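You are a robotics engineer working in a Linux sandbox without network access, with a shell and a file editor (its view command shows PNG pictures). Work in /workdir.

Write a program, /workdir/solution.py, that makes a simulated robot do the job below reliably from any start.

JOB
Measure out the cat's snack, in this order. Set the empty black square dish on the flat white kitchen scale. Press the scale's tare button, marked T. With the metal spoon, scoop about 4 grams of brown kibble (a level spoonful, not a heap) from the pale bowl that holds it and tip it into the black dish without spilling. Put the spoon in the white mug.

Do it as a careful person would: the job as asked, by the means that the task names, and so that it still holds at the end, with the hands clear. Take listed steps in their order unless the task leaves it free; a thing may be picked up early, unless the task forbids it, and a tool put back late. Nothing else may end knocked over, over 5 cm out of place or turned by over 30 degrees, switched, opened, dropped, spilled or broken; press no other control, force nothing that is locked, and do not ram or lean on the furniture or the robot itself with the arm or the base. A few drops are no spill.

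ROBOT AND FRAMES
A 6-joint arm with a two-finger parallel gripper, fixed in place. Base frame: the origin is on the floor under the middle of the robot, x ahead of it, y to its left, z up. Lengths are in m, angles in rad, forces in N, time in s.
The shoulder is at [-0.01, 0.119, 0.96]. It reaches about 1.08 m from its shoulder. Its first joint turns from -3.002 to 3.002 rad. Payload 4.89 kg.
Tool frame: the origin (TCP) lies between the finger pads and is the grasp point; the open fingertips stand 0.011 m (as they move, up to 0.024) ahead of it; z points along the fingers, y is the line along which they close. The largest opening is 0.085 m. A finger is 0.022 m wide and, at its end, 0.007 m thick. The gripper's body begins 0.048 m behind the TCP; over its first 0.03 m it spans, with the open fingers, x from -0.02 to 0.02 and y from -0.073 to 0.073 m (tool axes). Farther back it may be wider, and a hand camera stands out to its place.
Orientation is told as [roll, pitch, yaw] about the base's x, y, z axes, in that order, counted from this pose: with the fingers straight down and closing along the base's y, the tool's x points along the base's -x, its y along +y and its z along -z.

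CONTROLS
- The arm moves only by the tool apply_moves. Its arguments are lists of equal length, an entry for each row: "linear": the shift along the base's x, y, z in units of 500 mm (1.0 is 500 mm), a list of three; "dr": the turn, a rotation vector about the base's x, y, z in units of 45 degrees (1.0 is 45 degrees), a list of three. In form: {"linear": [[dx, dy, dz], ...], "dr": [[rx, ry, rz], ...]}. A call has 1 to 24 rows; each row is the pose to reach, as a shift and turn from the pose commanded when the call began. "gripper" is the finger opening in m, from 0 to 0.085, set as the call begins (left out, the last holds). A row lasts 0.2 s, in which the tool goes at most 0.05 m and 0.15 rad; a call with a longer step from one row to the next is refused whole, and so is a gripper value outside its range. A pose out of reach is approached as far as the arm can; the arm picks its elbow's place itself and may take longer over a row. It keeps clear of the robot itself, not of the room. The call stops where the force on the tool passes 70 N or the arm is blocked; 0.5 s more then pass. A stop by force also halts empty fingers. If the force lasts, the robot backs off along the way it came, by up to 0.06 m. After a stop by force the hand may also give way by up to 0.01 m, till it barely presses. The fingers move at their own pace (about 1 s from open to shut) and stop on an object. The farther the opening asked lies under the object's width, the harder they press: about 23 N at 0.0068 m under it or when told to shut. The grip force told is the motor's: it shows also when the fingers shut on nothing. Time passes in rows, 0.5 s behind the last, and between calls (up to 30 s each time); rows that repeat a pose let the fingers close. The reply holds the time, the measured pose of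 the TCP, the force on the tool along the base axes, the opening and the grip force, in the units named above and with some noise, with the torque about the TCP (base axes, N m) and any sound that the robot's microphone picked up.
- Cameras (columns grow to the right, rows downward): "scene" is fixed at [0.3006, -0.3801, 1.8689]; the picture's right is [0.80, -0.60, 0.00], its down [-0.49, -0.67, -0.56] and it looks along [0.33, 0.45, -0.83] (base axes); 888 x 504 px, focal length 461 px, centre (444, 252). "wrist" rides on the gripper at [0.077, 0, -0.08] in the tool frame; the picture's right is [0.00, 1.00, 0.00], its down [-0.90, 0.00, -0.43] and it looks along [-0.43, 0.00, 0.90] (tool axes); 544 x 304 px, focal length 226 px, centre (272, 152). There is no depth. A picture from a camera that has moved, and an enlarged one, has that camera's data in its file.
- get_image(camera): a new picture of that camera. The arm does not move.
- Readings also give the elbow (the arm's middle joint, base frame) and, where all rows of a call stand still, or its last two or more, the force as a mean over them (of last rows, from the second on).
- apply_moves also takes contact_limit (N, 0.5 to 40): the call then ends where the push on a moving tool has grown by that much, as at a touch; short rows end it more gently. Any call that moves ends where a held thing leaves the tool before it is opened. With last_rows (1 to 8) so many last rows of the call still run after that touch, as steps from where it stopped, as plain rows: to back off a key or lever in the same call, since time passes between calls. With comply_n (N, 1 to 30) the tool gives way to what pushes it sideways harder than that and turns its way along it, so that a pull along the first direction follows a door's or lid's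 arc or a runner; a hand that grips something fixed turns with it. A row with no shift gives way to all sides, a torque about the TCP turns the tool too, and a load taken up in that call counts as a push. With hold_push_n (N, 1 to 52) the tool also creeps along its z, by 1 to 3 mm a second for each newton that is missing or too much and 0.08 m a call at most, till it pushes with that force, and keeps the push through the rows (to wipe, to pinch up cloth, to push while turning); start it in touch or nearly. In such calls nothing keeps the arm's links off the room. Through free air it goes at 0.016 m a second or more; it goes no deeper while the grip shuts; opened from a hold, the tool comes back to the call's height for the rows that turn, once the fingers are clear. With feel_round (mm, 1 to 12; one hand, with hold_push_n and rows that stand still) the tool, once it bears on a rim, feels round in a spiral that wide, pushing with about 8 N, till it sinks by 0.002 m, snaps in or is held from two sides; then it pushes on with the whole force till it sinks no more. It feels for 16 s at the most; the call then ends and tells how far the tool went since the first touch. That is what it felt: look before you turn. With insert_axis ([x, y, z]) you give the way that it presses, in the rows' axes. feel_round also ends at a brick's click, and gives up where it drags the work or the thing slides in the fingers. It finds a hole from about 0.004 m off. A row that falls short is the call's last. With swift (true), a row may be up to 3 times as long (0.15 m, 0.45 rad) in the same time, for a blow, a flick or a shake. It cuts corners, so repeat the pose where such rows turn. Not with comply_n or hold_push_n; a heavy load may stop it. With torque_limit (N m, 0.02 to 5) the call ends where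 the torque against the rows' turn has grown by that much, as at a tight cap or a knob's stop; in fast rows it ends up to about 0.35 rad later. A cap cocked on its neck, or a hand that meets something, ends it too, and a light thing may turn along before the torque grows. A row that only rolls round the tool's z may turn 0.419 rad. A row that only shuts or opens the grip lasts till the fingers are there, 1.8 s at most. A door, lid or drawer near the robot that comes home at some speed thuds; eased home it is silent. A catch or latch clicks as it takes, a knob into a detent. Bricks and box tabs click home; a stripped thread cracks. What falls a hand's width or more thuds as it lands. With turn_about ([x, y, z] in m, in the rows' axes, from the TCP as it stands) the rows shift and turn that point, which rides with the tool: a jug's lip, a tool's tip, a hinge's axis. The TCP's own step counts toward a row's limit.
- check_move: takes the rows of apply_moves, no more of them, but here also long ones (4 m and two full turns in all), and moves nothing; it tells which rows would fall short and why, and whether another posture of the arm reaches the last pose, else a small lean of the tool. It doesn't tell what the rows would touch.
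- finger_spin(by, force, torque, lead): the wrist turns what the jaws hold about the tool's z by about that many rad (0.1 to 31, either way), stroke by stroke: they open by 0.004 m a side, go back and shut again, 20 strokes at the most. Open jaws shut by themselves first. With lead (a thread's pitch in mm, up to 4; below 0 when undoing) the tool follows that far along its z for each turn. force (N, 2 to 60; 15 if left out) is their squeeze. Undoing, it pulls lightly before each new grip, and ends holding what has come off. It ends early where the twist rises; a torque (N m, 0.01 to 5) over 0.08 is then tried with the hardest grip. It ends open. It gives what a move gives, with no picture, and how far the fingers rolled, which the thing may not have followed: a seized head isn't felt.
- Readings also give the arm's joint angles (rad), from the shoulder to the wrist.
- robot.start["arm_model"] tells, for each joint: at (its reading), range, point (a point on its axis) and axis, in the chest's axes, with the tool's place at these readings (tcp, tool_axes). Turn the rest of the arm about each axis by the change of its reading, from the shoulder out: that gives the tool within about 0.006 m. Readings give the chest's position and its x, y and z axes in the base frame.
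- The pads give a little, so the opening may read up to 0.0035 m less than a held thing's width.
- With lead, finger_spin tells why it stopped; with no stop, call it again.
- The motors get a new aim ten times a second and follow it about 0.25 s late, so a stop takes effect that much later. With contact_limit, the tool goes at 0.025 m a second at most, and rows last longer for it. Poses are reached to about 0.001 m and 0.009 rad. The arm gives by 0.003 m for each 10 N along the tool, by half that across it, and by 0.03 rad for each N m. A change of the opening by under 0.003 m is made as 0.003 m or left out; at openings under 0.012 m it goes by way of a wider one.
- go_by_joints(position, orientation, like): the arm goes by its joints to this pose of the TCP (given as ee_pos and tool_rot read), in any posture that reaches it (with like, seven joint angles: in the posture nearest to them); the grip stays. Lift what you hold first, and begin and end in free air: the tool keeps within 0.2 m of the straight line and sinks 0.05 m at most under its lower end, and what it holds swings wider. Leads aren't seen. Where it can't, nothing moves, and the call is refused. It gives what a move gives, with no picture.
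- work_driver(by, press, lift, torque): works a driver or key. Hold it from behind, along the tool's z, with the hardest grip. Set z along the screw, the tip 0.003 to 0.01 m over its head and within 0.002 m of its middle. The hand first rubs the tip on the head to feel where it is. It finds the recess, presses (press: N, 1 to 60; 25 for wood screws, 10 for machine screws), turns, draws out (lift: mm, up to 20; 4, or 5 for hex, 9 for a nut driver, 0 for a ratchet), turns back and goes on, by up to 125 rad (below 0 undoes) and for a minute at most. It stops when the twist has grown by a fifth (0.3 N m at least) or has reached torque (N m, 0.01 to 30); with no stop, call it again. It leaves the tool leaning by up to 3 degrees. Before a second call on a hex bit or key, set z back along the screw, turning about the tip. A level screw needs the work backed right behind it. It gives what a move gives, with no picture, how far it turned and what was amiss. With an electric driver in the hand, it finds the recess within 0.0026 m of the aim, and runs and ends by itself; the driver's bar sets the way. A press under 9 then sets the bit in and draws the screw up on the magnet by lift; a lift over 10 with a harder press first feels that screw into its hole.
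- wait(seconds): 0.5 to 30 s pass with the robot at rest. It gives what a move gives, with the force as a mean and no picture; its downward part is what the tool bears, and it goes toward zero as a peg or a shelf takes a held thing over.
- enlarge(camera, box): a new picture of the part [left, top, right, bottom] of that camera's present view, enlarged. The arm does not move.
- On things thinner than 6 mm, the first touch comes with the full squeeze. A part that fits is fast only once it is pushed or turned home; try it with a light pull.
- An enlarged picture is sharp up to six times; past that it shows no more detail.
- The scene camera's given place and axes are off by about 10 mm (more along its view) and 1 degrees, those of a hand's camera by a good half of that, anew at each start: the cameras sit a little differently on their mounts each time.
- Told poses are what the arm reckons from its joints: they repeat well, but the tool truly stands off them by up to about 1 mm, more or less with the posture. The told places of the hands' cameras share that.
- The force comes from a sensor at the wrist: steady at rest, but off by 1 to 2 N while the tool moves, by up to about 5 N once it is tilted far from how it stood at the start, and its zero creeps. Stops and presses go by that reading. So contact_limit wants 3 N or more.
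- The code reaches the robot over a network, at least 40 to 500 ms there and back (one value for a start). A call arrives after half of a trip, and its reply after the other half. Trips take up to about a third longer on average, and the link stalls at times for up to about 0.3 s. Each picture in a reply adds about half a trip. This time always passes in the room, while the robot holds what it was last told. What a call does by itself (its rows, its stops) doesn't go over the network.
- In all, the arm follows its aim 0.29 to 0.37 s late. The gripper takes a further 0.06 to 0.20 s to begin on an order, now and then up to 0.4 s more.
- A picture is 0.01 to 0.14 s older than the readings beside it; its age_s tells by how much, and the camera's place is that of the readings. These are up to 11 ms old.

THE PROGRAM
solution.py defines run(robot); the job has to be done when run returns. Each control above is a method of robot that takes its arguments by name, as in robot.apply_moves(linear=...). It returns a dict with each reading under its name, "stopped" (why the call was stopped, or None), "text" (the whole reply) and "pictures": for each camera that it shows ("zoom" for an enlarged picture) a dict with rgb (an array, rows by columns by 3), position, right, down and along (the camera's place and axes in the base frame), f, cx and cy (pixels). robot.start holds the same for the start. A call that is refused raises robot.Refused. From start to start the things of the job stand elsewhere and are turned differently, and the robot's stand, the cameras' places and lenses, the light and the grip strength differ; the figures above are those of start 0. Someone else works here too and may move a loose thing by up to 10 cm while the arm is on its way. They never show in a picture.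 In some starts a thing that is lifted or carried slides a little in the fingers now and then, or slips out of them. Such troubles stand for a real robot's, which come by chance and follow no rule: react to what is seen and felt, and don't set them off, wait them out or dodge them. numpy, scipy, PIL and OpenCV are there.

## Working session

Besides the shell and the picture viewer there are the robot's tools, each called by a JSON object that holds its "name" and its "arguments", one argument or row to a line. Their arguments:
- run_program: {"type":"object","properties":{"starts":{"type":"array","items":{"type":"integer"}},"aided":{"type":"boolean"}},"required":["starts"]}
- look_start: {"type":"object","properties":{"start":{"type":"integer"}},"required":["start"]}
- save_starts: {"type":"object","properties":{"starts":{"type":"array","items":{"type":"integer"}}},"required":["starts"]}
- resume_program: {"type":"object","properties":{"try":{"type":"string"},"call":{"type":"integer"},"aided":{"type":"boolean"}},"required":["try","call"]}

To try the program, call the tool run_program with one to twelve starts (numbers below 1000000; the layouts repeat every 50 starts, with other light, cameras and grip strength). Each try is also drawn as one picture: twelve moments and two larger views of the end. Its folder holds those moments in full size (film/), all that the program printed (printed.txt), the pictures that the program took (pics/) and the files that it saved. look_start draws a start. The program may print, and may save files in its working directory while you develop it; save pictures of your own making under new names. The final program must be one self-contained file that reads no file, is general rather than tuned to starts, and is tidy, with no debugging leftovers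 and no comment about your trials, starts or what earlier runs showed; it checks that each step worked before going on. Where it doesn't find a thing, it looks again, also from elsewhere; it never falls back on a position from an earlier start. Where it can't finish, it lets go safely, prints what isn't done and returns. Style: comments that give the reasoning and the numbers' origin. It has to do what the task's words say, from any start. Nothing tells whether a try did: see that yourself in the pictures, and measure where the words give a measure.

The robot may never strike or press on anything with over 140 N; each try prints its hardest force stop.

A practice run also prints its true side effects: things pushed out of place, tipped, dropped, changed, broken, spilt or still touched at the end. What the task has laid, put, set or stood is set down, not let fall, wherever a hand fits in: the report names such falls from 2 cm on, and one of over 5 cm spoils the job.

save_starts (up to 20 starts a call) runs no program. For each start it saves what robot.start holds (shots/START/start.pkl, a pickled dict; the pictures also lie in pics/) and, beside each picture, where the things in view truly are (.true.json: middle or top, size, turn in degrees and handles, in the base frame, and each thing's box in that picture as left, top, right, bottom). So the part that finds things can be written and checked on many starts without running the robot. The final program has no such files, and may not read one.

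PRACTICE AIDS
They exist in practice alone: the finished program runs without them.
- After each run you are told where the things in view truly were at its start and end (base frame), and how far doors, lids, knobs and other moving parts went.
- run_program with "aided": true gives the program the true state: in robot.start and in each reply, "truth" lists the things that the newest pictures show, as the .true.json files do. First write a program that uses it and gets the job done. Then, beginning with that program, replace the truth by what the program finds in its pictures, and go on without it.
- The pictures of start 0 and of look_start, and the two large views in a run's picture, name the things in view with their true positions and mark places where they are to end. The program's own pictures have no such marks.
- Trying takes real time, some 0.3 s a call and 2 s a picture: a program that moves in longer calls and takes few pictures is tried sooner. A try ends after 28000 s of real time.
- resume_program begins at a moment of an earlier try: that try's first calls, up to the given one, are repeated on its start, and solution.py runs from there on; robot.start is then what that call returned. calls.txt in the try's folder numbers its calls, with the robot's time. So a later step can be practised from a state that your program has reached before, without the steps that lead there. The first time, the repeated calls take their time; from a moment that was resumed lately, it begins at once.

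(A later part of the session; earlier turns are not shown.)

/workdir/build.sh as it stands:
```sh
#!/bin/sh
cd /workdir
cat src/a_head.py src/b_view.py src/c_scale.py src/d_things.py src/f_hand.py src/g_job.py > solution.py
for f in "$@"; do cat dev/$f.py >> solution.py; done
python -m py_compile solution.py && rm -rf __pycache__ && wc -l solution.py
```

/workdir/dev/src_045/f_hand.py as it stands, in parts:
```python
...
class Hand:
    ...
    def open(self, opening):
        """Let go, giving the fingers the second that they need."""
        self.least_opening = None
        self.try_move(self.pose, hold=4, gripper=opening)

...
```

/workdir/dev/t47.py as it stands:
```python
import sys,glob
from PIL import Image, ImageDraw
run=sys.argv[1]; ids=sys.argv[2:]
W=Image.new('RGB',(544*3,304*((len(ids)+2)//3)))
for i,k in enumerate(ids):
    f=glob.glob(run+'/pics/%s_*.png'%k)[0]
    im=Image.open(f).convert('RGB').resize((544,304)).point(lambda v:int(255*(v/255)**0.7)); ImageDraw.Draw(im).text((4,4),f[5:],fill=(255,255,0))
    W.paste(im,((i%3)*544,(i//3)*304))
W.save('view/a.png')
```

{"name": "run_program", "arguments": {
  "starts": [1102,1156,1208,1261,1314,1370,1423,1480,1534,1589,1645,1697]
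}}

```text
start 1102: the program ran to its end; ended at 228 s after 136 calls; force stops 0; side effects: none; picture: runs/047_start1102/film.png
truly, at the start (base frame, m): feeder dish middle [0.596, -0.134, 0.932], turned 93.0 degrees; kitchen scale pan top [0.668, -0.31, 0.928], turned -90.0 degrees; kitchen scale tare button middle [0.564, -0.365, 0.929], slid to -0.0 (shut 0.0, open 0.002); dessert spoon middle [0.659, 0.316, 0.914], turned -143.0 degrees; cat bowl middle [0.62, 0.02, 0.932], turned 2.0 degrees; mug middle [0.816, 0.274, 0.96], turned -120.0 degrees
truly, at the end (base frame, m): feeder dish middle [0.668, -0.31, 0.95], turned 90.0 degrees; kitchen scale pan top [0.668, -0.31, 0.928], turned -90.0 degrees; kitchen scale tare button middle [0.564, -0.365, 0.929], slid to -0.0 (shut 0.0, open 0.002); dessert spoon middle [0.847, 0.287, 0.995], turned -5.0 degrees; cat bowl middle [0.62, 0.02, 0.932], turned 2.0 degrees; mug middle [0.816, 0.274, 0.96], turned -120.0 degrees; kitchen scale middle [0.65, -0.31, 0.919], turned -90.0 degrees; microwave door middle [0.798, -0.409, 1.046], turned to 0.0 degrees (shut 0.0, open 100.0); frother lid middle [0.785, -0.15, 1.098], turned -110.0 degrees; match box middle [0.87, -0.29, 1.184], turned -10.0 degrees; frothing jug middle [0.793, -0.128, 1.022], turned -110.0 degrees; milk frother start button middle [0.727, -0.129, 0.941], slid to -0.0 (shut 0.0, open 0.002); chocolate gift box middle [0.66, -0.54, 0.942], turned -94.0 degrees; milk frother middle [0.785, -0.15, 0.939], turned -110.0 degrees; microwave power dial middle [0.77, -0.639, 1.097], turned to 180.0 degrees (shut 0.0, open 180.0); microwave timer dial middle [0.77, -0.639, 1.004], turned to 0.0 degrees (shut 0.0, open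 300.0)
truly, parts that move: kitchen scale tare button slides from 0 (shut) to 2 (open) mm: -0 at the start, -0 to 1.1 on the way, -0 at the end; kettle lid turns from 0 (shut) to 82 (open) degrees: -0 at the start, -0 to -0 on the way, -0 at the end; milk frother start button slides from 0 (shut) to 2 (open) mm: -0 at the start, -0 to -0 on the way, -0 at the end; washing machine soap drawer slides from 0 (shut) to 200 (open) mm: 0 at the start, 0 to 0 on the way, 0 at the end; microwave door turns from 0 (shut) to 100 (open) degrees: 0 at the start, 0 to 0 on the way, 0 at the end; microwave power dial turns from 0 (shut) to 180 (open) degrees: 180 at the start, 180 to 180 on the way, 180 at the end; microwave turntable turns from 0 (shut) to 90 (open) degrees: 0 at the start, 0 to 0 on the way, 0 at the end; microwave timer dial turns from 0 (shut) to 300 (open) degrees: 0 at the start, 0 to 0 on the way, 0 at the end
Done: the scale shows 4 g, and the spoon is in the mug.
counts [5, 8]

start 1156: the program ran to its end; ended at 350 s after 197 calls; force stops 0; side effects: none; picture: runs/047_start1156/film.png
truly, at the start (base frame, m): feeder dish middle [0.586, -0.148, 0.932], turned 92.0 degrees; kitchen scale pan top [0.668, -0.31, 0.928], turned -90.0 degrees; kitchen scale tare button middle [0.564, -0.365, 0.929], slid to -0.0 (shut 0.0, open 0.002); dessert spoon middle [0.687, 0.199, 0.914], turned 2.0 degrees; cat bowl middle [0.578, 0.032, 0.932], turned -1.0 degrees; mug middle [0.816, 0.274, 0.96], turned -120.0 degrees
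truly, at the end (base frame, m): feeder dish middle [0.669, -0.309, 0.95], turned 90.0 degrees; kitchen scale pan top [0.668, -0.31, 0.928], turned -90.0 degrees; kitchen scale tare button middle [0.564, -0.365, 0.929], slid to -0.0 (shut 0.0, open 0.002); dessert spoon middle [0.847, 0.288, 0.99], turned -98.0 degrees; cat bowl middle [0.578, 0.032, 0.932], turned -1.0 degrees; mug middle [0.816, 0.274, 0.96], turned -120.0 degrees; kitchen scale middle [0.65, -0.31, 0.919], turned -90.0 degrees; microwave door middle [0.798, -0.409, 1.046], turned to 0.0 degrees (shut 0.0, open 100.0); frother lid middle [0.785, -0.15, 1.098], turned -110.0 degrees; match box middle [0.87, -0.29, 1.184], turned -10.0 degrees; frothing jug middle [0.793, -0.128, 1.022], turned -110.0 degrees; milk frother start button middle [0.727, -0.129, 0.941], slid to -0.0 (shut 0.0, open 0.002); chocolate gift box middle [0.66, -0.54, 0.942], turned -94.0 degrees; milk frother middle [0.785, -0.15, 0.939], turned -110.0 degrees; microwave power dial middle [0.77, -0.638, 1.097], turned to 180.0 degrees (shut 0.0, open 180.0); microwave timer dial middle [0.77, -0.638, 1.004], turned to 0.0 degrees (shut 0.0, open 300.0)
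truly, parts that move: kitchen scale tare button slides from 0 (shut) to 2 (open) mm: -0 at the start, -0 to 0.9 on the way, -0 at the end; kettle lid turns from 0 (shut) to 82 (open) degrees: -0 at the start, -0 to -0 on the way, -0 at the end; milk frother start button slides from 0 (shut) to 2 (open) mm: -0 at the start, -0 to -0 on the way, -0 at the end; washing machine soap drawer slides from 0 (shut) to 200 (open) mm: 0 at the start, 0 to 0 on the way, 0 at the end; microwave door turns from 0 (shut) to 100 (open) degrees: 0 at the start, 0 to 0 on the way, 0 at the end; microwave power dial turns from 0 (shut) to 180 (open) degrees: 180 at the start, 180 to 180 on the way, 180 at the end; microwave turntable turns from 0 (shut) to 90 (open) degrees: 0 at the start, 0 to 0 on the way, 0 at the end; microwave timer dial turns from 0 (shut) to 300 (open) degrees: 0 at the start, 0 to 0 on the way, 0 at the end
Looking again: the dish is not where it was.
Looking again: the held thing slipped out.
Done: the scale shows 5 g, and the spoon is in the mug.
counts [10, 11, 9]

start 1208: the program ran to its end; ended at 230 s after 137 calls; force stops 0; side effects: none; picture: runs/047_start1208/film.png
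truly, at the start (base frame, m): feeder dish middle [0.667, -0.086, 0.932], turned -134.0 degrees; kitchen scale pan top [0.718, -0.26, 0.928], turned -90.0 degrees; kitchen scale tare button middle [0.614, -0.315, 0.929], slid to -0.0 (shut 0.0, open 0.002); dessert spoon middle [0.669, 0.375, 0.914], turned -20.0 degrees; cat bowl middle [0.645, 0.107, 0.932], turned 40.0 degrees; mug middle [0.866, 0.324, 0.96], turned -120.0 degrees; frother lid middle [0.835, -0.1, 1.098], turned -110.0 degrees
truly, at the end (base frame, m): feeder dish middle [0.719, -0.258, 0.95], turned -90.0 degrees; kitchen scale pan top [0.718, -0.26, 0.928], turned -90.0 degrees; kitchen scale tare button middle [0.614, -0.315, 0.929], slid to -0.0 (shut 0.0, open 0.002); dessert spoon middle [0.897, 0.337, 0.995], turned -21.0 degrees; cat bowl middle [0.645, 0.107, 0.932], turned 40.0 degrees; mug middle [0.866, 0.324, 0.96], turned -120.0 degrees; kitchen scale middle [0.7, -0.26, 0.919], turned -90.0 degrees; microwave door middle [0.848, -0.359, 1.046], turned to 0.0 degrees (shut 0.0, open 100.0); frother lid middle [0.835, -0.1, 1.098], turned -110.0 degrees; match box middle [0.92, -0.24, 1.184], turned -10.0 degrees; frothing jug middle [0.843, -0.078, 1.022], turned -110.0 degrees; milk frother start button middle [0.777, -0.079, 0.941], slid to -0.0 (shut 0.0, open 0.002); chocolate gift box middle [0.71, -0.49, 0.942], turned -94.0 degrees; milk frother middle [0.835, -0.1, 0.939], turned -110.0 degrees; microwave power dial middle [0.82, -0.588, 1.097], turned to 180.0 degrees (shut 0.0, open 180.0); microwave timer dial middle [0.82, -0.588, 1.004], turned to 0.0 degrees (shut 0.0, open 300.0)
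truly, parts that move: kitchen scale tare button slides from 0 (shut) to 2 (open) mm: -0 at the start, -0 to 1.2 on the way, -0 at the end; kettle lid turns from 0 (shut) to 82 (open) degrees: -0 at the start, -0 to -0 on the way, -0 at the end; milk frother start button slides from 0 (shut) to 2 (open) mm: -0 at the start, -0 to -0 on the way, -0 at the end; washing machine program dial turns from 0 (shut) to 315 (open) degrees: 0 at the start, 0 to 0 on the way, 0 at the end; microwave door turns from 0 (shut) to 100 (open) degrees: 0 at the start, 0 to 0 on the way, 0 at the end; microwave power dial turns from 0 (shut) to 180 (open) degrees: 180 at the start, 180 to 180 on the way, 180 at the end; microwave timer dial turns from 0 (shut) to 300 (open) degrees: 0 at the start, 0 to 0 on the way, 0 at the end; microwave turntable turns from 0 (shut) to 90 (open) degrees: 0 at the start, 0 to 0 on the way, 0 at the end
Done: the scale shows 4 g, and the spoon is in the mug.
counts [7, 12, 8]

start 1261: the program ran to its end; ended at 202 s after 117 calls; force stops 0; side effects: none; picture: runs/047_start1261/film.png
truly, at the start (base frame, m): feeder dish middle [0.592, -0.072, 0.932], turned -140.0 degrees; kitchen scale pan top [0.668, -0.31, 0.928], turned -90.0 degrees; kitchen scale tare button middle [0.564, -0.365, 0.929], slid to -0.0 (shut 0.0, open 0.002); dessert spoon middle [0.631, 0.405, 0.914], turned 59.0 degrees; cat bowl middle [0.592, 0.092, 0.932], turned -170.0 degrees; mug middle [0.816, 0.274, 0.96], turned -120.0 degrees
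truly, at the end (base frame, m): feeder dish middle [0.669, -0.311, 0.95], turned -90.0 degrees; kitchen scale pan top [0.668, -0.31, 0.928], turned -90.0 degrees; kitchen scale tare button middle [0.564, -0.365, 0.929], slid to -0.0 (shut 0.0, open 0.002); dessert spoon middle [0.846, 0.287, 0.994], turned -5.0 degrees; cat bowl middle [0.592, 0.092, 0.932], turned -170.0 degrees; mug middle [0.816, 0.274, 0.96], turned -120.0 degrees; kitchen scale middle [0.65, -0.31, 0.919], turned -90.0 degrees; microwave door middle [0.798, -0.409, 1.046], turned to 0.0 degrees (shut 0.0, open 100.0); frother lid middle [0.785, -0.15, 1.098], turned -110.0 degrees; match box middle [0.87, -0.29, 1.184], turned -10.0 degrees; frothing jug middle [0.793, -0.128, 1.022], turned -110.0 degrees; milk frother start button middle [0.727, -0.129, 0.941], slid to -0.0 (shut 0.0, open 0.002); chocolate gift box middle [0.66, -0.54, 0.942], turned -94.0 degrees; milk frother middle [0.785, -0.15, 0.939], turned -110.0 degrees; microwave power dial middle [0.77, -0.638, 1.097], turned to 180.0 degrees (shut 0.0, open 180.0); microwave timer dial middle [0.77, -0.638, 1.004], turned to 0.0 degrees (shut 0.0, open 300.0)
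truly, parts that move: kitchen scale tare button slides from 0 (shut) to 2 (open) mm: -0 at the start, -0 to 1.2 on the way, -0 at the end; kettle lid turns from 0 (shut) to 82 (open) degrees: -0 at the start, -0 to -0 on the way, -0 at the end; milk frother start button slides from 0 (shut) to 2 (open) mm: -0 at the start, -0 to -0 on the way, -0 at the end; washing machine soap drawer slides from 0 (shut) to 200 (open) mm: 0 at the start, 0 to 0 on the way, 0 at the end; microwave door turns from 0 (shut) to 100 (open) degrees: 0 at the start, 0 to 0 on the way, 0 at the end; microwave power dial turns from 0 (shut) to 180 (open) degrees: 180 at the start, 180 to 180 on the way, 180 at the end; microwave turntable turns from 0 (shut) to 90 (open) degrees: 0 at the start, 0 to 0 on the way, 0 at the end; microwave timer dial turns from 0 (shut) to 300 (open) degrees: 0 at the start, 0 to 0 on the way, 0 at the end
Done: the scale shows 4 g, and the spoon is in the mug.
counts [8]

start 1314: the program ran to its end; ended at 270 s after 143 calls; force stops 0; side effects: none; picture: runs/047_start1314/film.png
truly, at the start (base frame, m): feeder dish middle [0.667, -0.089, 0.932], turned 115.0 degrees; kitchen scale pan top [0.718, -0.26, 0.928], turned -90.0 degrees; kitchen scale tare button middle [0.614, -0.315, 0.929], slid to -0.0 (shut 0.0, open 0.002); dessert spoon middle [0.689, 0.291, 0.914], turned 122.0 degrees; cat bowl middle [0.67, 0.12, 0.932], turned -90.0 degrees; mug middle [0.866, 0.324, 0.96], turned -120.0 degrees
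truly, at the end (base frame, m): feeder dish middle [0.719, -0.26, 0.95], turned 90.0 degrees; kitchen scale pan top [0.718, -0.26, 0.928], turned -90.0 degrees; kitchen scale tare button middle [0.614, -0.315, 0.929], slid to -0.0 (shut 0.0, open 0.002); dessert spoon middle [0.897, 0.337, 0.995], turned -5.0 degrees; cat bowl middle [0.67, 0.12, 0.932], turned -90.0 degrees; mug middle [0.866, 0.324, 0.96], turned -120.0 degrees; kitchen scale middle [0.7, -0.26, 0.919], turned -90.0 degrees; microwave door middle [0.848, -0.359, 1.046], turned to 0.0 degrees (shut 0.0, open 100.0); frother lid middle [0.835, -0.1, 1.098], turned -110.0 degrees; match box middle [0.92, -0.24, 1.184], turned -10.0 degrees; frothing jug middle [0.843, -0.078, 1.022], turned -110.0 degrees; milk frother start button middle [0.777, -0.079, 0.941], slid to -0.0 (shut 0.0, open 0.002); chocolate gift box middle [0.71, -0.49, 0.942], turned -94.0 degrees; milk frother middle [0.835, -0.1, 0.939], turned -110.0 degrees; microwave power dial middle [0.82, -0.588, 1.097], turned to 180.0 degrees (shut 0.0, open 180.0); microwave timer dial middle [0.82, -0.588, 1.004], turned to 0.0 degrees (shut 0.0, open 300.0)
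truly, parts that move: kitchen scale tare button slides from 0 (shut) to 2 (open) mm: -0 at the start, -0 to 1.2 on the way, -0 at the end; kettle lid turns from 0 (shut) to 82 (open) degrees: -0 at the start, -0 to -0 on the way, -0 at the end; milk frother start button slides from 0 (shut) to 2 (open) mm: -0 at the start, -0 to -0 on the way, -0 at the end; washing machine program dial turns from 0 (shut) to 315 (open) degrees: 0 at the start, 0 to 0 on the way, 0 at the end; microwave door turns from 0 (shut) to 100 (open) degrees: 0 at the start, 0 to 0 on the way, 0 at the end; microwave turntable turns from 0 (shut) to 90 (open) degrees: 0 at the start, 0 to 0 on the way, 0 at the end; microwave timer dial turns from 0 (shut) to 300 (open) degrees: 0 at the start, 0 to 0 on the way, 0 at the end; washing machine soap drawer slides from 0 (shut) to 200 (open) mm: 0 at the start, 0 to 0 on the way, 0 at the end
Looking again: the dish is not where it was.
Done: the scale shows 4 g, and the spoon is in the mug.
counts [7, 8]

start 1370: the program ran to its end; ended at 247 s after 117 calls; force stops 0; side effects: none; picture: runs/047_start1370/film.png
truly, at the start (base frame, m): feeder dish middle [0.618, -0.137, 0.932], turned -103.0 degrees; kitchen scale pan top [0.668, -0.31, 0.928], turned -90.0 degrees; kitchen scale tare button middle [0.564, -0.365, 0.929], slid to -0.0 (shut 0.0, open 0.002); dessert spoon middle [0.633, 0.349, 0.914], turned -157.0 degrees; cat bowl middle [0.598, 0.086, 0.932], turned -132.0 degrees; mug middle [0.816, 0.274, 0.96], turned -120.0 degrees
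truly, at the end (base frame, m): feeder dish middle [0.669, -0.31, 0.95], turned -90.0 degrees; kitchen scale pan top [0.668, -0.31, 0.928], turned -90.0 degrees; kitchen scale tare button middle [0.564, -0.365, 0.929], slid to -0.0 (shut 0.0, open 0.002); dessert spoon middle [0.846, 0.286, 0.994], turned -1.0 degrees; cat bowl middle [0.598, 0.086, 0.932], turned -132.0 degrees; mug middle [0.816, 0.274, 0.96], turned -120.0 degrees; kitchen scale middle [0.65, -0.31, 0.919], turned -90.0 degrees; microwave door middle [0.798, -0.409, 1.046], turned to 0.0 degrees (shut 0.0, open 100.0); frother lid middle [0.785, -0.15, 1.098], turned -110.0 degrees; match box middle [0.87, -0.29, 1.184], turned -10.0 degrees; frothing jug middle [0.793, -0.128, 1.022], turned -110.0 degrees; milk frother start button middle [0.727, -0.129, 0.941], slid to -0.0 (shut 0.0, open 0.002); chocolate gift box middle [0.66, -0.54, 0.942], turned -94.0 degrees; milk frother middle [0.785, -0.15, 0.939], turned -110.0 degrees; microwave timer dial middle [0.77, -0.639, 1.004], turned to 0.0 degrees (shut 0.0, open 300.0); popcorn bag middle [0.98, -0.447, 1.212]
truly, parts that move: kitchen scale tare button slides from 0 (shut) to 2 (open) mm: -0 at the start, -0 to 1.3 on the way, -0 at the end; kettle lid turns from 0 (shut) to 82 (open) degrees: -0 at the start, -0 to -0 on the way, -0 at the end; milk frother start button slides from 0 (shut) to 2 (open) mm: -0 at the start, -0 to -0 on the way, -0 at the end; washing machine soap drawer slides from 0 (shut) to 200 (open) mm: 0 at the start, 0 to 0 on the way, 0 at the end; microwave door turns from 0 (shut) to 100 (open) degrees: 0 at the start, 0 to 0 on the way, 0 at the end; microwave power dial turns from 0 (shut) to 180 (open)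 degrees: 180 at the start, 180 to 180 on the way, 180 at the end; microwave timer dial turns from 0 (shut) to 300 (open) degrees: 0 at the start, 0 to 0 on the way, 0 at the end; microwave turntable turns from 0 (shut) to 90 (open) degrees: 0 at the start, 0 to 0 on the way, 0 at the end
Done: the scale shows 4 g, and the spoon is in the mug.
counts [8]

start 1423: the program ran to its end; ended at 240 s after 127 calls; force stops 0; side effects: none; picture: runs/047_start1423/film.png
truly, at the start (base frame, m): feeder dish middle [0.603, -0.042, 0.932], turned -31.0 degrees; kitchen scale pan top [0.668, -0.26, 0.928], turned -90.0 degrees; kitchen scale tare button middle [0.564, -0.315, 0.929], slid to -0.0 (shut 0.0, open 0.002); dessert spoon middle [0.621, 0.382, 0.914], turned 168.0 degrees; cat bowl middle [0.611, 0.124, 0.932], turned 85.0 degrees; mug middle [0.816, 0.324, 0.96], turned -120.0 degrees; frother lid middle [0.785, -0.1, 1.098], turned -110.0 degrees; frothing jug middle [0.793, -0.078, 1.022], turned -110.0 degrees; milk frother start button middle [0.727, -0.079, 0.941], slid to -0.0 (shut 0.0, open 0.002); kitchen scale middle [0.65, -0.26, 0.919], turned -90.0 degrees; match box middle [0.87, -0.24, 1.184], turned -10.0 degrees
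truly, at the end (base frame, m): feeder dish middle [0.669, -0.26, 0.95], turned 0.0 degrees; kitchen scale pan top [0.668, -0.26, 0.928], turned -90.0 degrees; kitchen scale tare button middle [0.564, -0.315, 0.929], slid to -0.0 (shut 0.0, open 0.002); dessert spoon middle [0.847, 0.335, 0.995], turned -28.0 degrees; cat bowl middle [0.611, 0.124, 0.932], turned 85.0 degrees; mug middle [0.816, 0.324, 0.96], turned -120.0 degrees; kitchen scale middle [0.65, -0.26, 0.919], turned -90.0 degrees; microwave door middle [0.798, -0.359, 1.046], turned to 0.0 degrees (shut 0.0, open 100.0); frother lid middle [0.785, -0.1, 1.098], turned -110.0 degrees; match box middle [0.87, -0.24, 1.184], turned -10.0 degrees; frothing jug middle [0.793, -0.078, 1.022], turned -110.0 degrees; milk frother start button middle [0.727, -0.079, 0.941], slid to -0.0 (shut 0.0, open 0.002); chocolate gift box middle [0.66, -0.49, 0.942], turned -94.0 degrees; milk frother middle [0.785, -0.1, 0.939], turned -110.0 degrees; microwave power dial middle [0.77, -0.589, 1.097], turned to 180.0 degrees (shut 0.0, open 180.0); microwave timer dial middle [0.77, -0.589, 1.004], turned to 0.0 degrees (shut 0.0, open 300.0)
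truly, parts that move: kitchen scale tare button slides from 0 (shut) to 2 (open) mm: -0 at the start, -0 to 1.2 on the way, -0 at the end; milk frother start button slides from 0 (shut) to 2 (open) mm: -0 at the start, -0 to -0 on the way, -0 at the end; kettle lid turns from 0 (shut) to 82 (open) degrees: -0 at the start, -0 to -0 on the way, -0 at the end; microwave door turns from 0 (shut) to 100 (open) degrees: 0 at the start, 0 to 0 on the way, 0 at the end; microwave power dial turns from 0 (shut) to 180 (open) degrees: 180 at the start, 180 to 180 on the way, 180 at the end; microwave timer dial turns from 0 (shut) to 300 (open) degrees: 0 at the start, 0 to 0 on the way, 0 at the end; microwave turntable turns from 0 (shut) to 90 (open) degrees: 0 at the start, 0 to 0 on the way, 0 at the end; kettle switch turns from 0 (shut) to 14 (open) degrees: 0 at the start, 0 to 0 on the way, 0 at the end
Done: the scale shows 4 g, and the spoon is in the mug.
counts [10, 8]

start 1480: the program ran to its end; ended at 486 s after 252 calls; force stops 0; side effects: none; picture: runs/047_start1480/film.png
truly, at the start (base frame, m): feeder dish middle [0.536, -0.079, 0.932], turned -29.0 degrees; kitchen scale pan top [0.618, -0.31, 0.928], turned -90.0 degrees; kitchen scale tare button middle [0.514, -0.365, 0.929], slid to -0.0 (shut 0.0, open 0.002); dessert spoon middle [0.567, 0.366, 0.914], turned -128.0 degrees; cat bowl middle [0.578, 0.111, 0.932], turned -104.0 degrees; mug middle [0.766, 0.274, 0.96], turned -120.0 degrees; frother lid middle [0.735, -0.15, 1.098], turned -110.0 degrees
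truly, at the end (base frame, m): feeder dish middle [0.618, -0.309, 0.95], turned 0.0 degrees; kitchen scale pan top [0.618, -0.31, 0.928], turned -90.0 degrees; kitchen scale tare button middle [0.514, -0.365, 0.929], slid to -0.0 (shut 0.0, open 0.002); dessert spoon middle [0.796, 0.286, 0.994], turned -7.0 degrees; cat bowl middle [0.578, 0.11, 0.932], turned -104.0 degrees; mug middle [0.766, 0.274, 0.96], turned -120.0 degrees; kitchen scale middle [0.6, -0.31, 0.919], turned -90.0 degrees; microwave door middle [0.748, -0.409, 1.046], turned to 0.0 degrees (shut 0.0, open 100.0); frother lid middle [0.735, -0.15, 1.098], turned -110.0 degrees; match box middle [0.82, -0.29, 1.184], turned -10.0 degrees; frothing jug middle [0.743, -0.128, 1.022], turned -110.0 degrees; milk frother start button middle [0.677, -0.129, 0.941], slid to -0.0 (shut 0.0, open 0.002); chocolate gift box middle [0.61, -0.54, 0.942], turned -94.0 degrees; milk frother middle [0.735, -0.15, 0.939], turned -110.0 degrees; microwave power dial middle [0.72, -0.638, 1.097], turned to 180.0 degrees (shut 0.0, open 180.0); microwave timer dial middle [0.72, -0.638, 1.004], turned to 0.0 degrees (shut 0.0, open 300.0)
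truly, parts that move: kitchen scale tare button slides from 0 (shut) to 2 (open) mm: -0 at the start, -0 to 1.1 on the way, -0 at the end; kettle lid turns from 0 (shut) to 82 (open) degrees: -0 at the start, -0 to -0 on the way, -0 at the end; kettle switch turns from 0 (shut) to 14 (open) degrees: 0 at the start, 0 to 0 on the way, 0 at the end; milk frother start button slides from 0 (shut) to 2 (open) mm: -0 at the start, -0 to -0 on the way, -0 at the end; microwave door turns from 0 (shut) to 100 (open) degrees: 0 at the start, 0 to 0 on the way, 0 at the end; microwave power dial turns from 0 (shut) to 180 (open) degrees: 180 at the start, 180 to 180 on the way, 180 at the end; microwave timer dial turns from 0 (shut) to 300 (open) degrees: 0 at the start, 0 to 0 on the way, 0 at the end; microwave turntable turns from 0 (shut) to 90 (open) degrees: 0 at the start, 0 to 0 on the way, 0 at the end
Looking again: the held thing slipped out.
Looking again: the spoon does not stay put in the fingers.
Looking again: the spoon does not stay put in the fingers.
Done: the scale shows 4 g, and the spoon is in the mug.
counts [9]

start 1534: the program ran to its end; ended at 88 s after 58 calls; force stops 0; side effects: gift box was pushed out of place; scale was pushed out of place; picture: runs/047_start1534/film.png
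truly, at the start (base frame, m): feeder dish middle [0.582, -0.127, 0.932], turned 71.0 degrees; kitchen scale pan top [0.668, -0.31, 0.928], turned -90.0 degrees; kitchen scale tare button middle [0.564, -0.365, 0.929], slid to -0.0 (shut 0.0, open 0.002); dessert spoon middle [0.633, 0.365, 0.914], turned -108.0 degrees; cat bowl middle [0.581, 0.066, 0.932], turned 70.0 degrees; mug middle [0.816, 0.274, 0.96], turned -120.0 degrees; kitchen scale middle [0.65, -0.31, 0.919], turned -90.0 degrees; chocolate gift box middle [0.66, -0.54, 0.942], turned -94.0 degrees; microwave door middle [0.798, -0.409, 1.046], turned to 0.0 degrees (shut 0.0, open 100.0)
truly, at the end (base frame, m): feeder dish middle [0.669, -0.309, 0.932], turned 91.0 degrees; kitchen scale tare button middle [0.582, -0.5, 0.929], slid to -0.0 (shut 0.0, open 0.002); dessert spoon middle [0.633, 0.365, 0.914], turned -108.0 degrees; cat bowl middle [0.581, 0.066, 0.932], turned 70.0 degrees; mug middle [0.816, 0.274, 0.96], turned -120.0 degrees; kettle lid middle [0.868, 0.118, 1.125], turned to -0.0 degrees (shut 0.0, open 82.0); kettle middle [0.852, 0.141, 1.024], turned 125.0 degrees; frother lid middle [0.785, -0.15, 1.098], turned -110.0 degrees; frothing jug middle [0.793, -0.128, 1.022], turned -110.0 degrees; milk frother start button middle [0.727, -0.129, 0.941], slid to -0.0 (shut 0.0, open 0.002); kettle base middle [0.87, 0.115, 0.921], turned 125.0 degrees; milk frother middle [0.785, -0.15, 0.939], turned -110.0 degrees; kettle switch middle [0.918, 0.216, 0.948], turned to 0.0 degrees (shut 0.0, open 14.0); small tray middle [0.835, 0.31, 0.916], turned -85.0 degrees; match box middle [0.87, -0.29, 1.184], turned -10.0 degrees
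truly, parts that move: kitchen scale tare button slides from 0 (shut) to 2 (open) mm: -0 at the start, -0 to -0 on the way, -0 at the end; microwave door turns from 0 (shut) to 100 (open) degrees: 0 at the start, 0 to 0 on the way, 0 at the end; kettle lid turns from 0 (shut) to 82 (open) degrees: -0 at the start, -0 to -0 on the way, -0 at the end; milk frother start button slides from 0 (shut) to 2 (open) mm: -0 at the start, -0 to -0 on the way, -0 at the end; washing machine soap drawer slides from 0 (shut) to 200 (open) mm: 0 at the start, 0 to 0 on the way, 0 at the end; microwave power dial turns from 0 (shut) to 180 (open) degrees: 180 at the start, 180 to 180 on the way, 180 at the end; microwave turntable turns from 0 (shut) to 90 (open) degrees: 0 at the start, 0 to 0 on the way, 0 at the end; microwave timer dial turns from 0 (shut) to 300 (open) degrees: 0 at the start, 0 to 0 on the way, 0 at the end
Stopping: the dish was not found.
Not done: setting the dish on the scale; taring the scale; measuring out 4 g of kibble; putting the spoon in the mug. The scale last showed 0 g.
counts []

start 1589: the program ran to its end; ended at 195 s after 117 calls; force stops 0; side effects: none; picture: runs/047_start1589/film.png
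truly, at the start (base frame, m): feeder dish middle [0.513, -0.065, 0.932], turned 173.0 degrees; kitchen scale pan top [0.618, -0.31, 0.928], turned -90.0 degrees; kitchen scale tare button middle [0.514, -0.365, 0.929], slid to -0.0 (shut 0.0, open 0.002); dessert spoon middle [0.613, 0.333, 0.914], turned -172.0 degrees; cat bowl middle [0.574, 0.093, 0.932], turned -19.0 degrees; mug middle [0.766, 0.274, 0.96], turned -120.0 degrees; frother lid middle [0.735, -0.15, 1.098], turned -110.0 degrees
truly, at the end (base frame, m): feeder dish middle [0.618, -0.31, 0.95], turned -180.0 degrees; kitchen scale pan top [0.618, -0.31, 0.928], turned -90.0 degrees; kitchen scale tare button middle [0.514, -0.365, 0.929], slid to -0.0 (shut 0.0, open 0.002); dessert spoon middle [0.797, 0.287, 0.995], turned -8.0 degrees; cat bowl middle [0.574, 0.093, 0.932], turned -19.0 degrees; mug middle [0.766, 0.274, 0.96], turned -120.0 degrees; kitchen scale middle [0.6, -0.31, 0.919], turned -90.0 degrees; microwave door middle [0.748, -0.409, 1.046], turned to 0.0 degrees (shut 0.0, open 100.0); frother lid middle [0.735, -0.15, 1.098], turned -110.0 degrees; match box middle [0.82, -0.29, 1.184], turned -10.0 degrees; frothing jug middle [0.743, -0.128, 1.022], turned -110.0 degrees; milk frother start button middle [0.677, -0.129, 0.941], slid to -0.0 (shut 0.0, open 0.002); chocolate gift box middle [0.61, -0.54, 0.942], turned -94.0 degrees; milk frother middle [0.735, -0.15, 0.939], turned -110.0 degrees; microwave timer dial middle [0.72, -0.639, 1.004], turned to 0.0 degrees (shut 0.0, open 300.0); washing machine power button middle [0.516, -0.27, 0.748], slid to -0.0 (shut 0.0, open 0.002)
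truly, parts that move: kitchen scale tare button slides from 0 (shut) to 2 (open) mm: -0 at the start, -0 to 1.5 on the way, -0 at the end; kettle lid turns from 0 (shut) to 82 (open) degrees: -0 at the start, -0 to -0 on the way, -0 at the end; kettle switch turns from 0 (shut) to 14 (open) degrees: 0 at the start, 0 to 0 on the way, 0 at the end; milk frother start button slides from 0 (shut) to 2 (open) mm: -0 at the start, -0 to -0 on the way, -0 at the end; washing machine soap drawer slides from 0 (shut) to 200 (open) mm: 0 at the start, 0 to 0 on the way, 0 at the end; microwave door turns from 0 (shut) to 100 (open) degrees: 0 at the start, 0 to 0 on the way, 0 at the end; washing machine power button slides from 0 (shut) to 2 (open) mm: -0 at the start, -0 to -0 on the way, -0 at the end; microwave timer dial turns from 0 (shut) to 300 (open) degrees: 0 at the start, 0 to 0 on the way, 0 at the end
Done: the scale shows 4 g, and the spoon is in the mug.
counts [8]

start 1645: the program ran to its end; ended at 219 s after 127 calls; force stops 0; side effects: none; picture: runs/047_start1645/film.png
truly, at the start (base frame, m): feeder dish middle [0.628, -0.087, 0.932], turned -138.0 degrees; kitchen scale pan top [0.718, -0.26, 0.928], turned -90.0 degrees; kitchen scale tare button middle [0.614, -0.315, 0.929], slid to -0.0 (shut 0.0, open 0.002); dessert spoon middle [0.638, 0.409, 0.914], turned 173.0 degrees; cat bowl middle [0.669, 0.21, 0.932], turned -23.0 degrees; mug middle [0.866, 0.324, 0.96], turned -120.0 degrees
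truly, at the end (base frame, m): feeder dish middle [0.719, -0.261, 0.95], turned -90.0 degrees; kitchen scale pan top [0.718, -0.26, 0.928], turned -90.0 degrees; kitchen scale tare button middle [0.614, -0.315, 0.929], slid to -0.0 (shut 0.0, open 0.002); dessert spoon middle [0.896, 0.336, 0.994], turned 7.0 degrees; cat bowl middle [0.669, 0.21, 0.932], turned -23.0 degrees; mug middle [0.866, 0.324, 0.96], turned -120.0 degrees; kitchen scale middle [0.7, -0.26, 0.919], turned -90.0 degrees; microwave door middle [0.848, -0.359, 1.046], turned to 0.0 degrees (shut 0.0, open 100.0); frother lid middle [0.835, -0.1, 1.098], turned -110.0 degrees; match box middle [0.92, -0.24, 1.184], turned -10.0 degrees; frothing jug middle [0.843, -0.078, 1.022], turned -110.0 degrees; milk frother start button middle [0.777, -0.079, 0.941], slid to -0.0 (shut 0.0, open 0.002); chocolate gift box middle [0.71, -0.49, 0.942], turned -94.0 degrees; milk frother middle [0.835, -0.1, 0.939], turned -110.0 degrees; microwave power dial middle [0.82, -0.589, 1.097], turned to 180.0 degrees (shut 0.0, open 180.0); microwave timer dial middle [0.82, -0.589, 1.004], turned to 0.0 degrees (shut 0.0, open 300.0)
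truly, parts that move: kitchen scale tare button slides from 0 (shut) to 2 (open) mm: -0 at the start, -0 to 1 on the way, -0 at the end; kettle lid turns from 0 (shut) to 82 (open) degrees: -0 at the start, -0 to -0 on the way, -0 at the end; milk frother start button slides from 0 (shut) to 2 (open) mm: -0 at the start, -0 to -0 on the way, -0 at the end; washing machine program dial turns from 0 (shut) to 315 (open) degrees: 0 at the start, 0 to 0 on the way, 0 at the end; microwave door turns from 0 (shut) to 100 (open) degrees: 0 at the start, 0 to 0 on the way, 0 at the end; microwave power dial turns from 0 (shut) to 180 (open) degrees: 180 at the start, 180 to 180 on the way, 180 at the end; microwave timer dial turns from 0 (shut) to 300 (open) degrees: 0 at the start, 0 to 0 on the way, 0 at the end; microwave turntable turns from 0 (shut) to 90 (open) degrees: 0 at the start, 0 to 0 on the way, 0 at the end
Done: the scale shows 5 g, and the spoon is in the mug.
counts [7, 9]

start 1697: the program ran to its end; ended at 292 s after 151 calls; force stops 0; side effects: none; picture: runs/047_start1697/film.png
truly, at the start (base frame, m): feeder dish middle [0.605, -0.063, 0.932], turned -173.0 degrees; kitchen scale pan top [0.668, -0.31, 0.928], turned -90.0 degrees; kitchen scale tare button middle [0.564, -0.365, 0.929], slid to -0.0 (shut 0.0, open 0.002); dessert spoon middle [0.612, 0.324, 0.914], turned -176.0 degrees; cat bowl middle [0.597, 0.131, 0.932], turned -29.0 degrees; mug middle [0.816, 0.274, 0.96], turned -120.0 degrees
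truly, at the end (base frame, m): feeder dish middle [0.668, -0.31, 0.95], turned -180.0 degrees; kitchen scale pan top [0.668, -0.31, 0.928], turned -90.0 degrees; kitchen scale tare button middle [0.564, -0.365, 0.929], slid to -0.0 (shut 0.0, open 0.002); dessert spoon middle [0.847, 0.287, 0.995], turned -10.0 degrees; cat bowl middle [0.597, 0.131, 0.932], turned -29.0 degrees; mug middle [0.816, 0.274, 0.96], turned -120.0 degrees; kitchen scale middle [0.65, -0.31, 0.919], turned -90.0 degrees; microwave door middle [0.798, -0.409, 1.046], turned to 0.0 degrees (shut 0.0, open 100.0); frother lid middle [0.785, -0.15, 1.098], turned -110.0 degrees; match box middle [0.87, -0.29, 1.184], turned -10.0 degrees; frothing jug middle [0.793, -0.128, 1.022], turned -110.0 degrees; milk frother start button middle [0.727, -0.129, 0.941], slid to -0.0 (shut 0.0, open 0.002); chocolate gift box middle [0.66, -0.54, 0.942], turned -94.0 degrees; milk frother middle [0.785, -0.15, 0.939], turned -110.0 degrees; microwave power dial middle [0.77, -0.639, 1.097], turned to 180.0 degrees (shut 0.0, open 180.0); microwave timer dial middle [0.77, -0.639, 1.004], turned to 0.0 degrees (shut 0.0, open 300.0)
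truly, parts that move: kitchen scale tare button slides from 0 (shut) to 2 (open) mm: -0 at the start, -0 to 1.2 on the way, -0 at the end; kettle lid turns from 0 (shut) to 82 (open) degrees: -0 at the start, -0 to -0 on the way, -0 at the end; milk frother start button slides from 0 (shut) to 2 (open) mm: -0 at the start, -0 to -0 on the way, -0 at the end; washing machine soap drawer slides from 0 (shut) to 200 (open) mm: 0 at the start, 0 to 0 on the way, 0 at the end; microwave door turns from 0 (shut) to 100 (open) degrees: 0 at the start, 0 to 0 on the way, 0 at the end; microwave power dial turns from 0 (shut) to 180 (open) degrees: 180 at the start, 180 to 180 on the way, 180 at the end; microwave timer dial turns from 0 (shut) to 300 (open) degrees: 0 at the start, 0 to 0 on the way, 0 at the end; microwave turntable turns from 0 (shut) to 90 (open) degrees: 0 at the start, 0 to 0 on the way, 0 at the end
Done: the scale shows 4 g, and the spoon is in the mug.
counts [7, 8, 3, 2]
```

```bash
cd /workdir && ./build.sh; cut -c1-420 runs/047_start1534/trace.txt; awk '{printf "%s:%s:%s ", $1,$2,$4}' runs/047_start1534/calls.txt; ls runs/047_start1534/pics/*.png | xargs -n1 basename | tr '\n' ' '
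```

```text
1561 solution.py
   9.7 read_display -> 0
  27.0 get_bearings -> None
  27.0 [ 0.0022 -0.0013  0.0036 -0.0019 -0.0061 -0.004 ] facing 0.1 (0.5624 -0.3118 0.9286 h-0.0 s0.88) {'dish': ['[0.5807, -0.1304, 0.9106]', '[0.5812, -0.128, 0.9106]'], 'bowl': ['[0.5795, 0.0645, 0.9106]'], 'spoon': ['[0.6343, 0.3627, 0.9106]'], 'mug': ['[0.827, 0.2877, 0.9106]']}
  33.7 spot dish 0.15 -> (0.5807 -0.1290 0.9106 h70.8 s1.00)
  36.5 spot bowl 0.15 -> (0.5797 0.0644 0.9106 h-0.0 s0.82)
  41.1 confirm dish -> (0.5810 -0.1284 0.9106 h70.8 s1.00)
  46.2 shut_on 0.0012 0.008 -> True
  46.2   opening 0.0028 [ 0.53532597 -0.1122153   0.9489    ]
  50.8 scale_stands -> False
  53.5    stop: stopped in row 6: touchs [ 0.619  -0.3099  0.972 ] [-0.4  0.6 -0.3]
  60.7 scale_stands -> False
  62.9 spot dish 0.15 -> None
  66.0 spot dish 0.15 -> None
  67.2 spot dish 0.15 -> None
  70.0 spot dish 0.15 -> None
  73.0 spot dish 0.15 -> None
  76.1 spot dish 0.15 -> None
  79.1 spot dish 0.15 -> None
  81.1 spot dish 0.15 -> None
  84.3 spot dish 0.15 -> None
  88.0 free_hand -> None
1:4.7:apply_moves 2:4.7:get_image 3:7.1:apply_moves 4:7.2:get_image 5:9.7:apply_moves 6:9.8:get_image 7:9.9:enlarge 8:11.7:apply_moves 9:11.8:get_image 10:13.3:apply_moves 11:13.4:get_image 12:16.3:apply_moves 13:16.4:get_image 14:18.5:apply_moves 15:18.6:get_image 16:21.7:apply_moves 17:21.8:get_image 18:24.7:apply_moves 19:24.8:get_image 20:27.0:apply_moves 21:27.0:get_image 22:33.7:apply_moves 23:33.8:get_image 24:36.5:apply_moves 25:36.6:get_image 26:41.1:apply_moves 27:41.2:get_image 28:43.7:apply_moves 29:46.2:apply_moves 30:47.5:apply_moves 31:50.8:apply_moves 32:50.8:get_image 33:51.8:apply_moves 34:53.5:apply_moves 35:55.2:apply_moves 36:56.6:apply_moves 37:60.7:apply_moves 38:60.8:get_image 39:62.9:apply_moves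 40:63.0:get_image 41:66.0:apply_moves 42:66.0:get_image 43:67.2:apply_moves 44:67.3:get_image 45:70.0:apply_moves 46:70.1:get_image 47:73.0:apply_moves 48:73.1:get_image 49:76.1:apply_moves 50:76.2:get_image 51:79.1:apply_moves 52:79.2:get_image 53:81.1:apply_moves 54:81.2:get_image 55:84.3:apply_moves 56:84.3:get_image 57:87.1:apply_moves 58:88.0:apply_moves 000_scene.png 000_wrist.png 002_wrist.png 005_wrist.png 007_wrist.png 008_zoom.png 010_wrist.png 013_wrist.png 015_wrist.png 018_wrist.png 020_wrist.png 023_wrist.png 025_wrist.png 028_wrist.png 030_wrist.png 033_wrist.png 039_wrist.png 047_wrist.png 049_wrist.png 052_wrist.png 054_wrist.png 056_wrist.png 059_wrist.png 061_wrist.png 064_wrist.png 066_wrist.png 069_wrist.png 
```

View /workdir/runs/047_start1534/film.png

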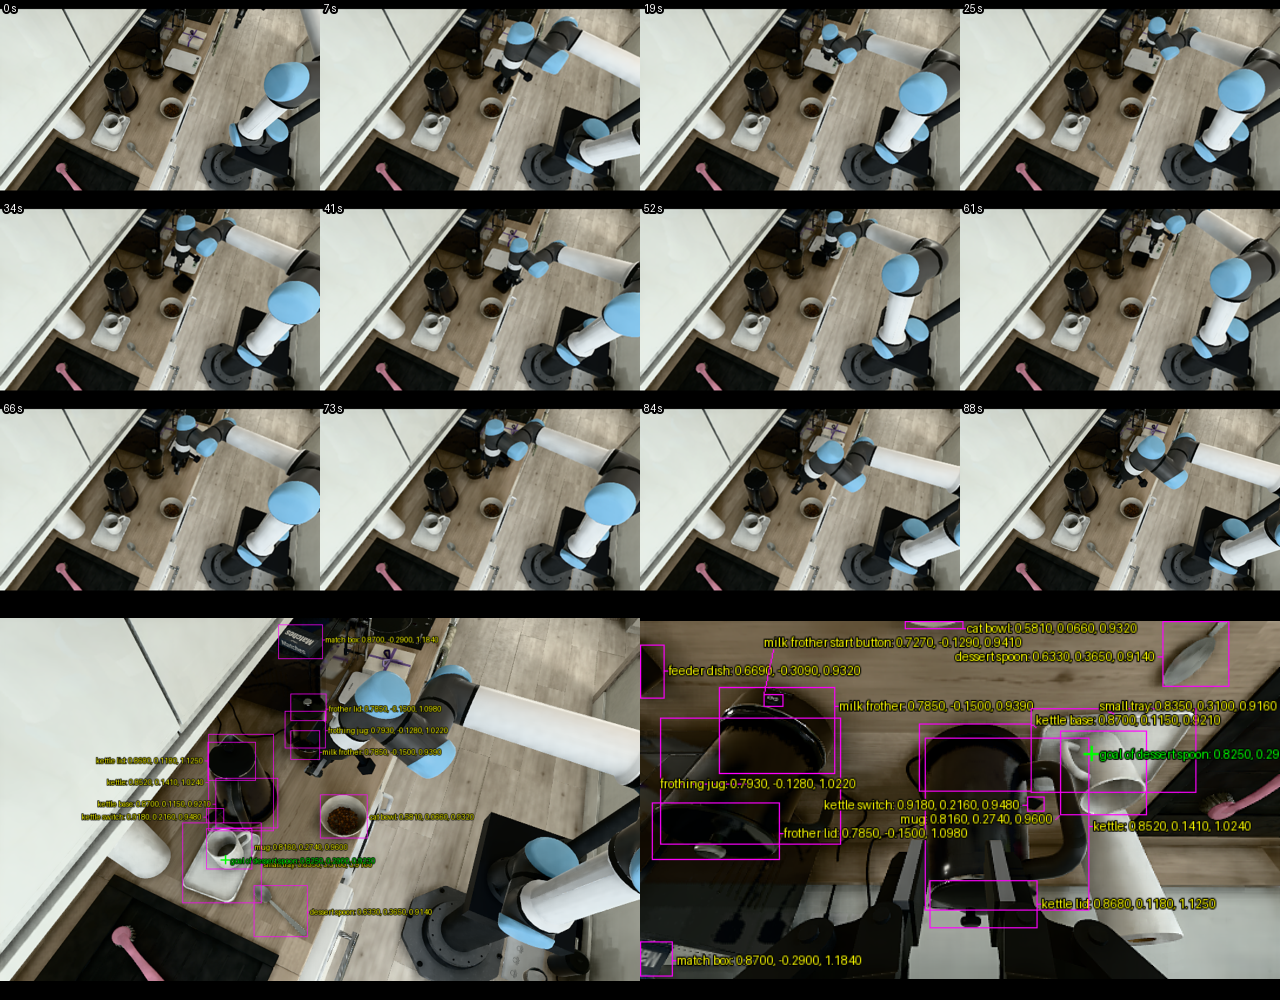

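```bash
cd /workdir && python dev/t47.py runs/047_start1534 028 033 039 047 049 052; cp view/a.png view/b.png; ls runs/047_start1534/film
```

```text
00_0s.png
01_7s.png
02_19s.png
03_25s.png
04_34s.png
05_41s.png
06_52s.png
07_61s.png
08_66s.png
09_73s.png
10_84s.png
11_88s.png
```

View /workdir/view/b.png

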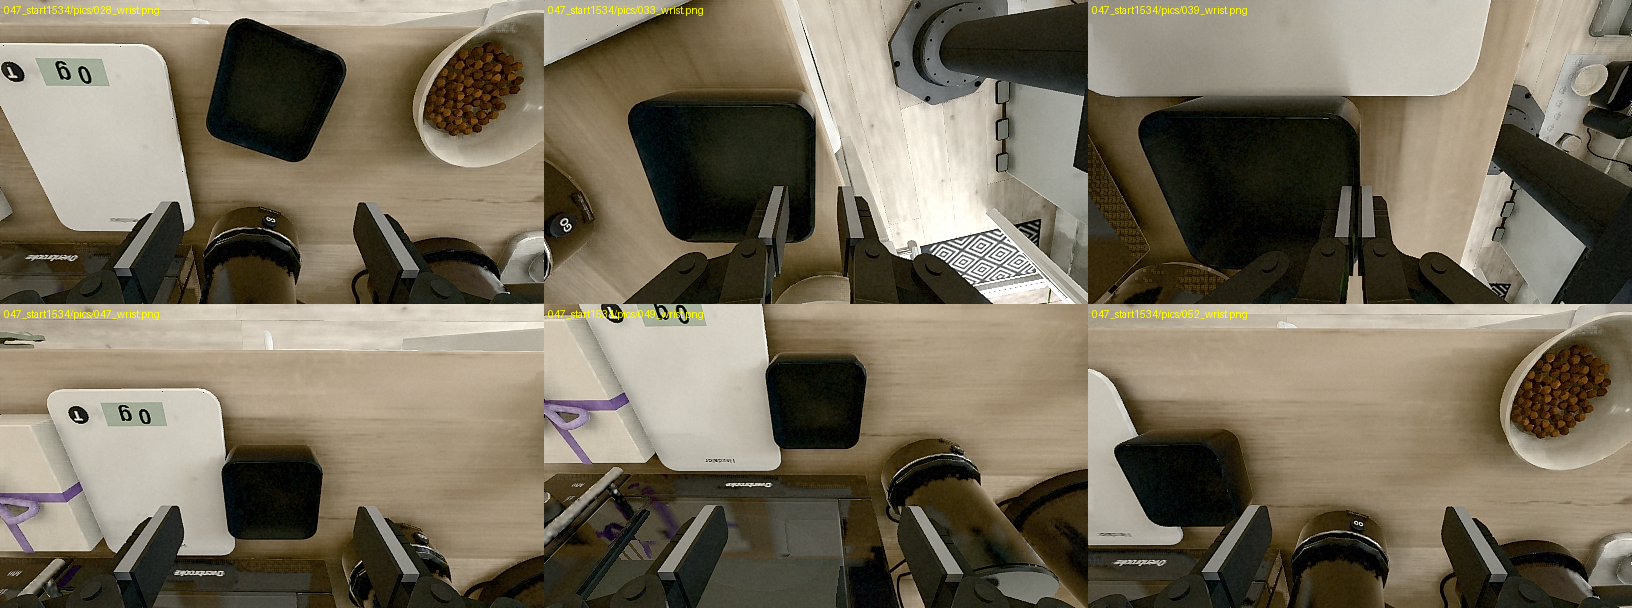

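```bash
cd /workdir && python - <<'EOF'
import glob,re,numpy as np
out=[]
for f in sorted(glob.glob('runs/*/trace.txt')):
    L=open(f).read().split('\n')
    for i,l in enumerate(L):
        if 'shut_on 0.0012' in l and 'True' in l:
            try: z0=float(re.findall(r'[-\d.]+',L[i+1].split('[')[1])[2])
            except Exception: continue
            res=None
            for m in L[i+2:i+6]:
                if 'stop:' in m:
                    try: res=(round(1e3*(float(re.findall(r'[-\d.]+',m.split('[')[1])[2])-z0-0.018),1), m.split('stop:')[1][:45] if 'touch' not in m else '')
                    except Exception: res=(99,m[:60])
                    break
                if 'free_hand' in m: res=(98,'free'); break
            out.append((f[5:-10],res))
print(len(out))
print([o for o in out if o[1] is None or abs(o[1][0])>2.5])
print(np.percentile([o[1][0] for o in out if o[1]],[5,25,50,75,90]))
EOF
cat src/c_scale.py | sed -n 1,75p
```

```text
107
[('016_start16', (11.6, ' stopped in row 3: the held thing left the to')), ('017_start3', (12.4, ' stopped in row 11: the held thing left the t')), ('022_start3', (4.5, '')), ('024_start16', (3.5, '')), ('024_start3', (5.7, '')), ('024_start66', (5.5, '')), ('025_start17', (4.1, '')), ('025_start18', (11.2, ' stopped in row 8: the held thing left the to')), ('029_start24', (-18.1, '')), ('030_start27', (-3.6, '')), ('031_start27', (9.9, '')), ('032_start66', (9.6, '')), ('032_start67', (6.1, '')), ('032_start76', (12.1, ' stopped in row 14: the held thing left the t')), ('039_start183', (9.8, '')), ('039_start333', (11.9, '')), ('039_start333', (-18.0, '')), ('041_start383', (4.6, '')), ('043_start104', (5.6, '')), ('047_start1480', (8.3, '')), ('047_start1534', (5.1, ''))]
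[-0.3  -0.1   0.    0.3   5.64]
# ---------------------------------------------------------------------------------------
# The scale. Its frame: origin in the middle of the display, x toward the pan, y to the left.

SCALE_HEIGHT = 0.018
DISPLAY_HALF = np.array([0.012, 0.030])
BUTTON_AT, BUTTON_HEIGHT = np.array([0.0, -0.055, 0.0]), 0.003
PAN_AT = np.array([0.104, 0.0, 0.0])
BODY_AT, BODY_HALF = np.array([0.086, 0.0, 0.0]), np.array([0.11, 0.085])
DISPLAY = Outline(*rounded_box(*DISPLAY_HALF, 0.0, 0.002), [(0.0, 0.0)], brightness, 0.06)


def find_scale(view, centre, half):
    """The display near this point: a green box with the black button in line with it."""
    step = 0.001
    grid = level_grid(centre, half, step)
    rgb, seen = view.colours(grid)
    green = cv2.GaussianBlur(greenness(rgb), (0, 0), 1.5)
    green -= ndimage.uniform_filter(green, 90)
    mask = cv2.morphologyEx(((green > 0.04) & seen).astype(np.uint8), cv2.MORPH_CLOSE,
                            np.ones((9, 9), np.uint8))
    best = None
    for contour in cv2.findContours(mask, cv2.RETR_EXTERNAL, cv2.CHAIN_APPROX_NONE)[0]:
        # Swapped, the contour's points are (row, column), which is (x, y).
        middle, sides, angle = cv2.minAreaRect(np.ascontiguousarray(contour[..., ::-1]))
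        if not (0.016 < min(sides) * step < 0.034 and 0.046 < max(sides) * step < 0.075):
            continue
        at = grid[0, 0] + np.array([*middle, 0.0]) * step
        across = angle * DEG + (np.pi / 2 if sides[0] > sides[1] else 0.0)
        # While its height is only a guess, the whole scale may show larger or smaller.
        to_button = BUTTON_AT * max(sides) * step / (2 * DISPLAY_HALF[1])
        for heading in (across, across + np.pi):
            if button_shows(view, at, at + turned(heading) @ to_button):
                found = DISPLAY.fit(view, at, wrapped(heading), (0.004, 0.003, 0.002))
                if best is None or found.score > best.score:
                    best = found
    return best if best is not None and best.score > 0.4 else None


def button_shows(view, at, button):
    """Whether a dark spot on a white top lies where this scale's button would be.

    The top is about the brightest thing in sight, and the display 0.8 as bright.
    """
    rgb, seen = view.colours(level_grid(button, 0.014, 0.001))
    top = np.percentile(grey(rgb), 75)
    dark = grey(rgb) < 0.5 * top
    display = grey(view.colours(level_grid(at, 0.012, 0.001))[0])
    return (seen.mean() > 0.6 and 0.06 < dark.mean() < 0.4 and dark[7:-7, 7:-7].mean() > 0.25
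            and top > 0.5 * np.percentile(grey(view.rgb), 90)
            and 0.55 * top < np.percentile(display, 75) < top)


def solve_mount(sightings):
    """The camera's true seat and the display's pose, from (view, found) pairs.

    The display's edges, carried back from every picture, must fall on one box. Turning
    the hand shows the camera's sideways error, tilting it the error along the tool.
    """
    marks = []
    for view, found in sightings:
        points, normals, offsets, sharp, seen = DISPLAY.edges(view, found.at, found.heading, 0.0018)
        use = sharp & seen
        marks.append((view.picture, view.pixels(points + normals * offsets[:, None])[use], use))

    def misfits(x):
        result = []
        for picture, pixels, use in marks:
            local = (View(picture, x[:6]).on_plane(pixels, x[8]) - x[6:9]) @ turned(x[9])
            normals = DISPLAY.normals[use]
            result.append((local * normals).sum(1) - np.abs(normals[:, :2]) @ x[10:])
        return result

    first = sightings[0][1]
    # The weak pulls on the mount and on the box's size only matter if views or sides are missing.
    x = least_squares(lambda x: np.concatenate(misfits(x) + [0.05 * x[:6], x[10:] - DISPLAY_HALF]),
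```

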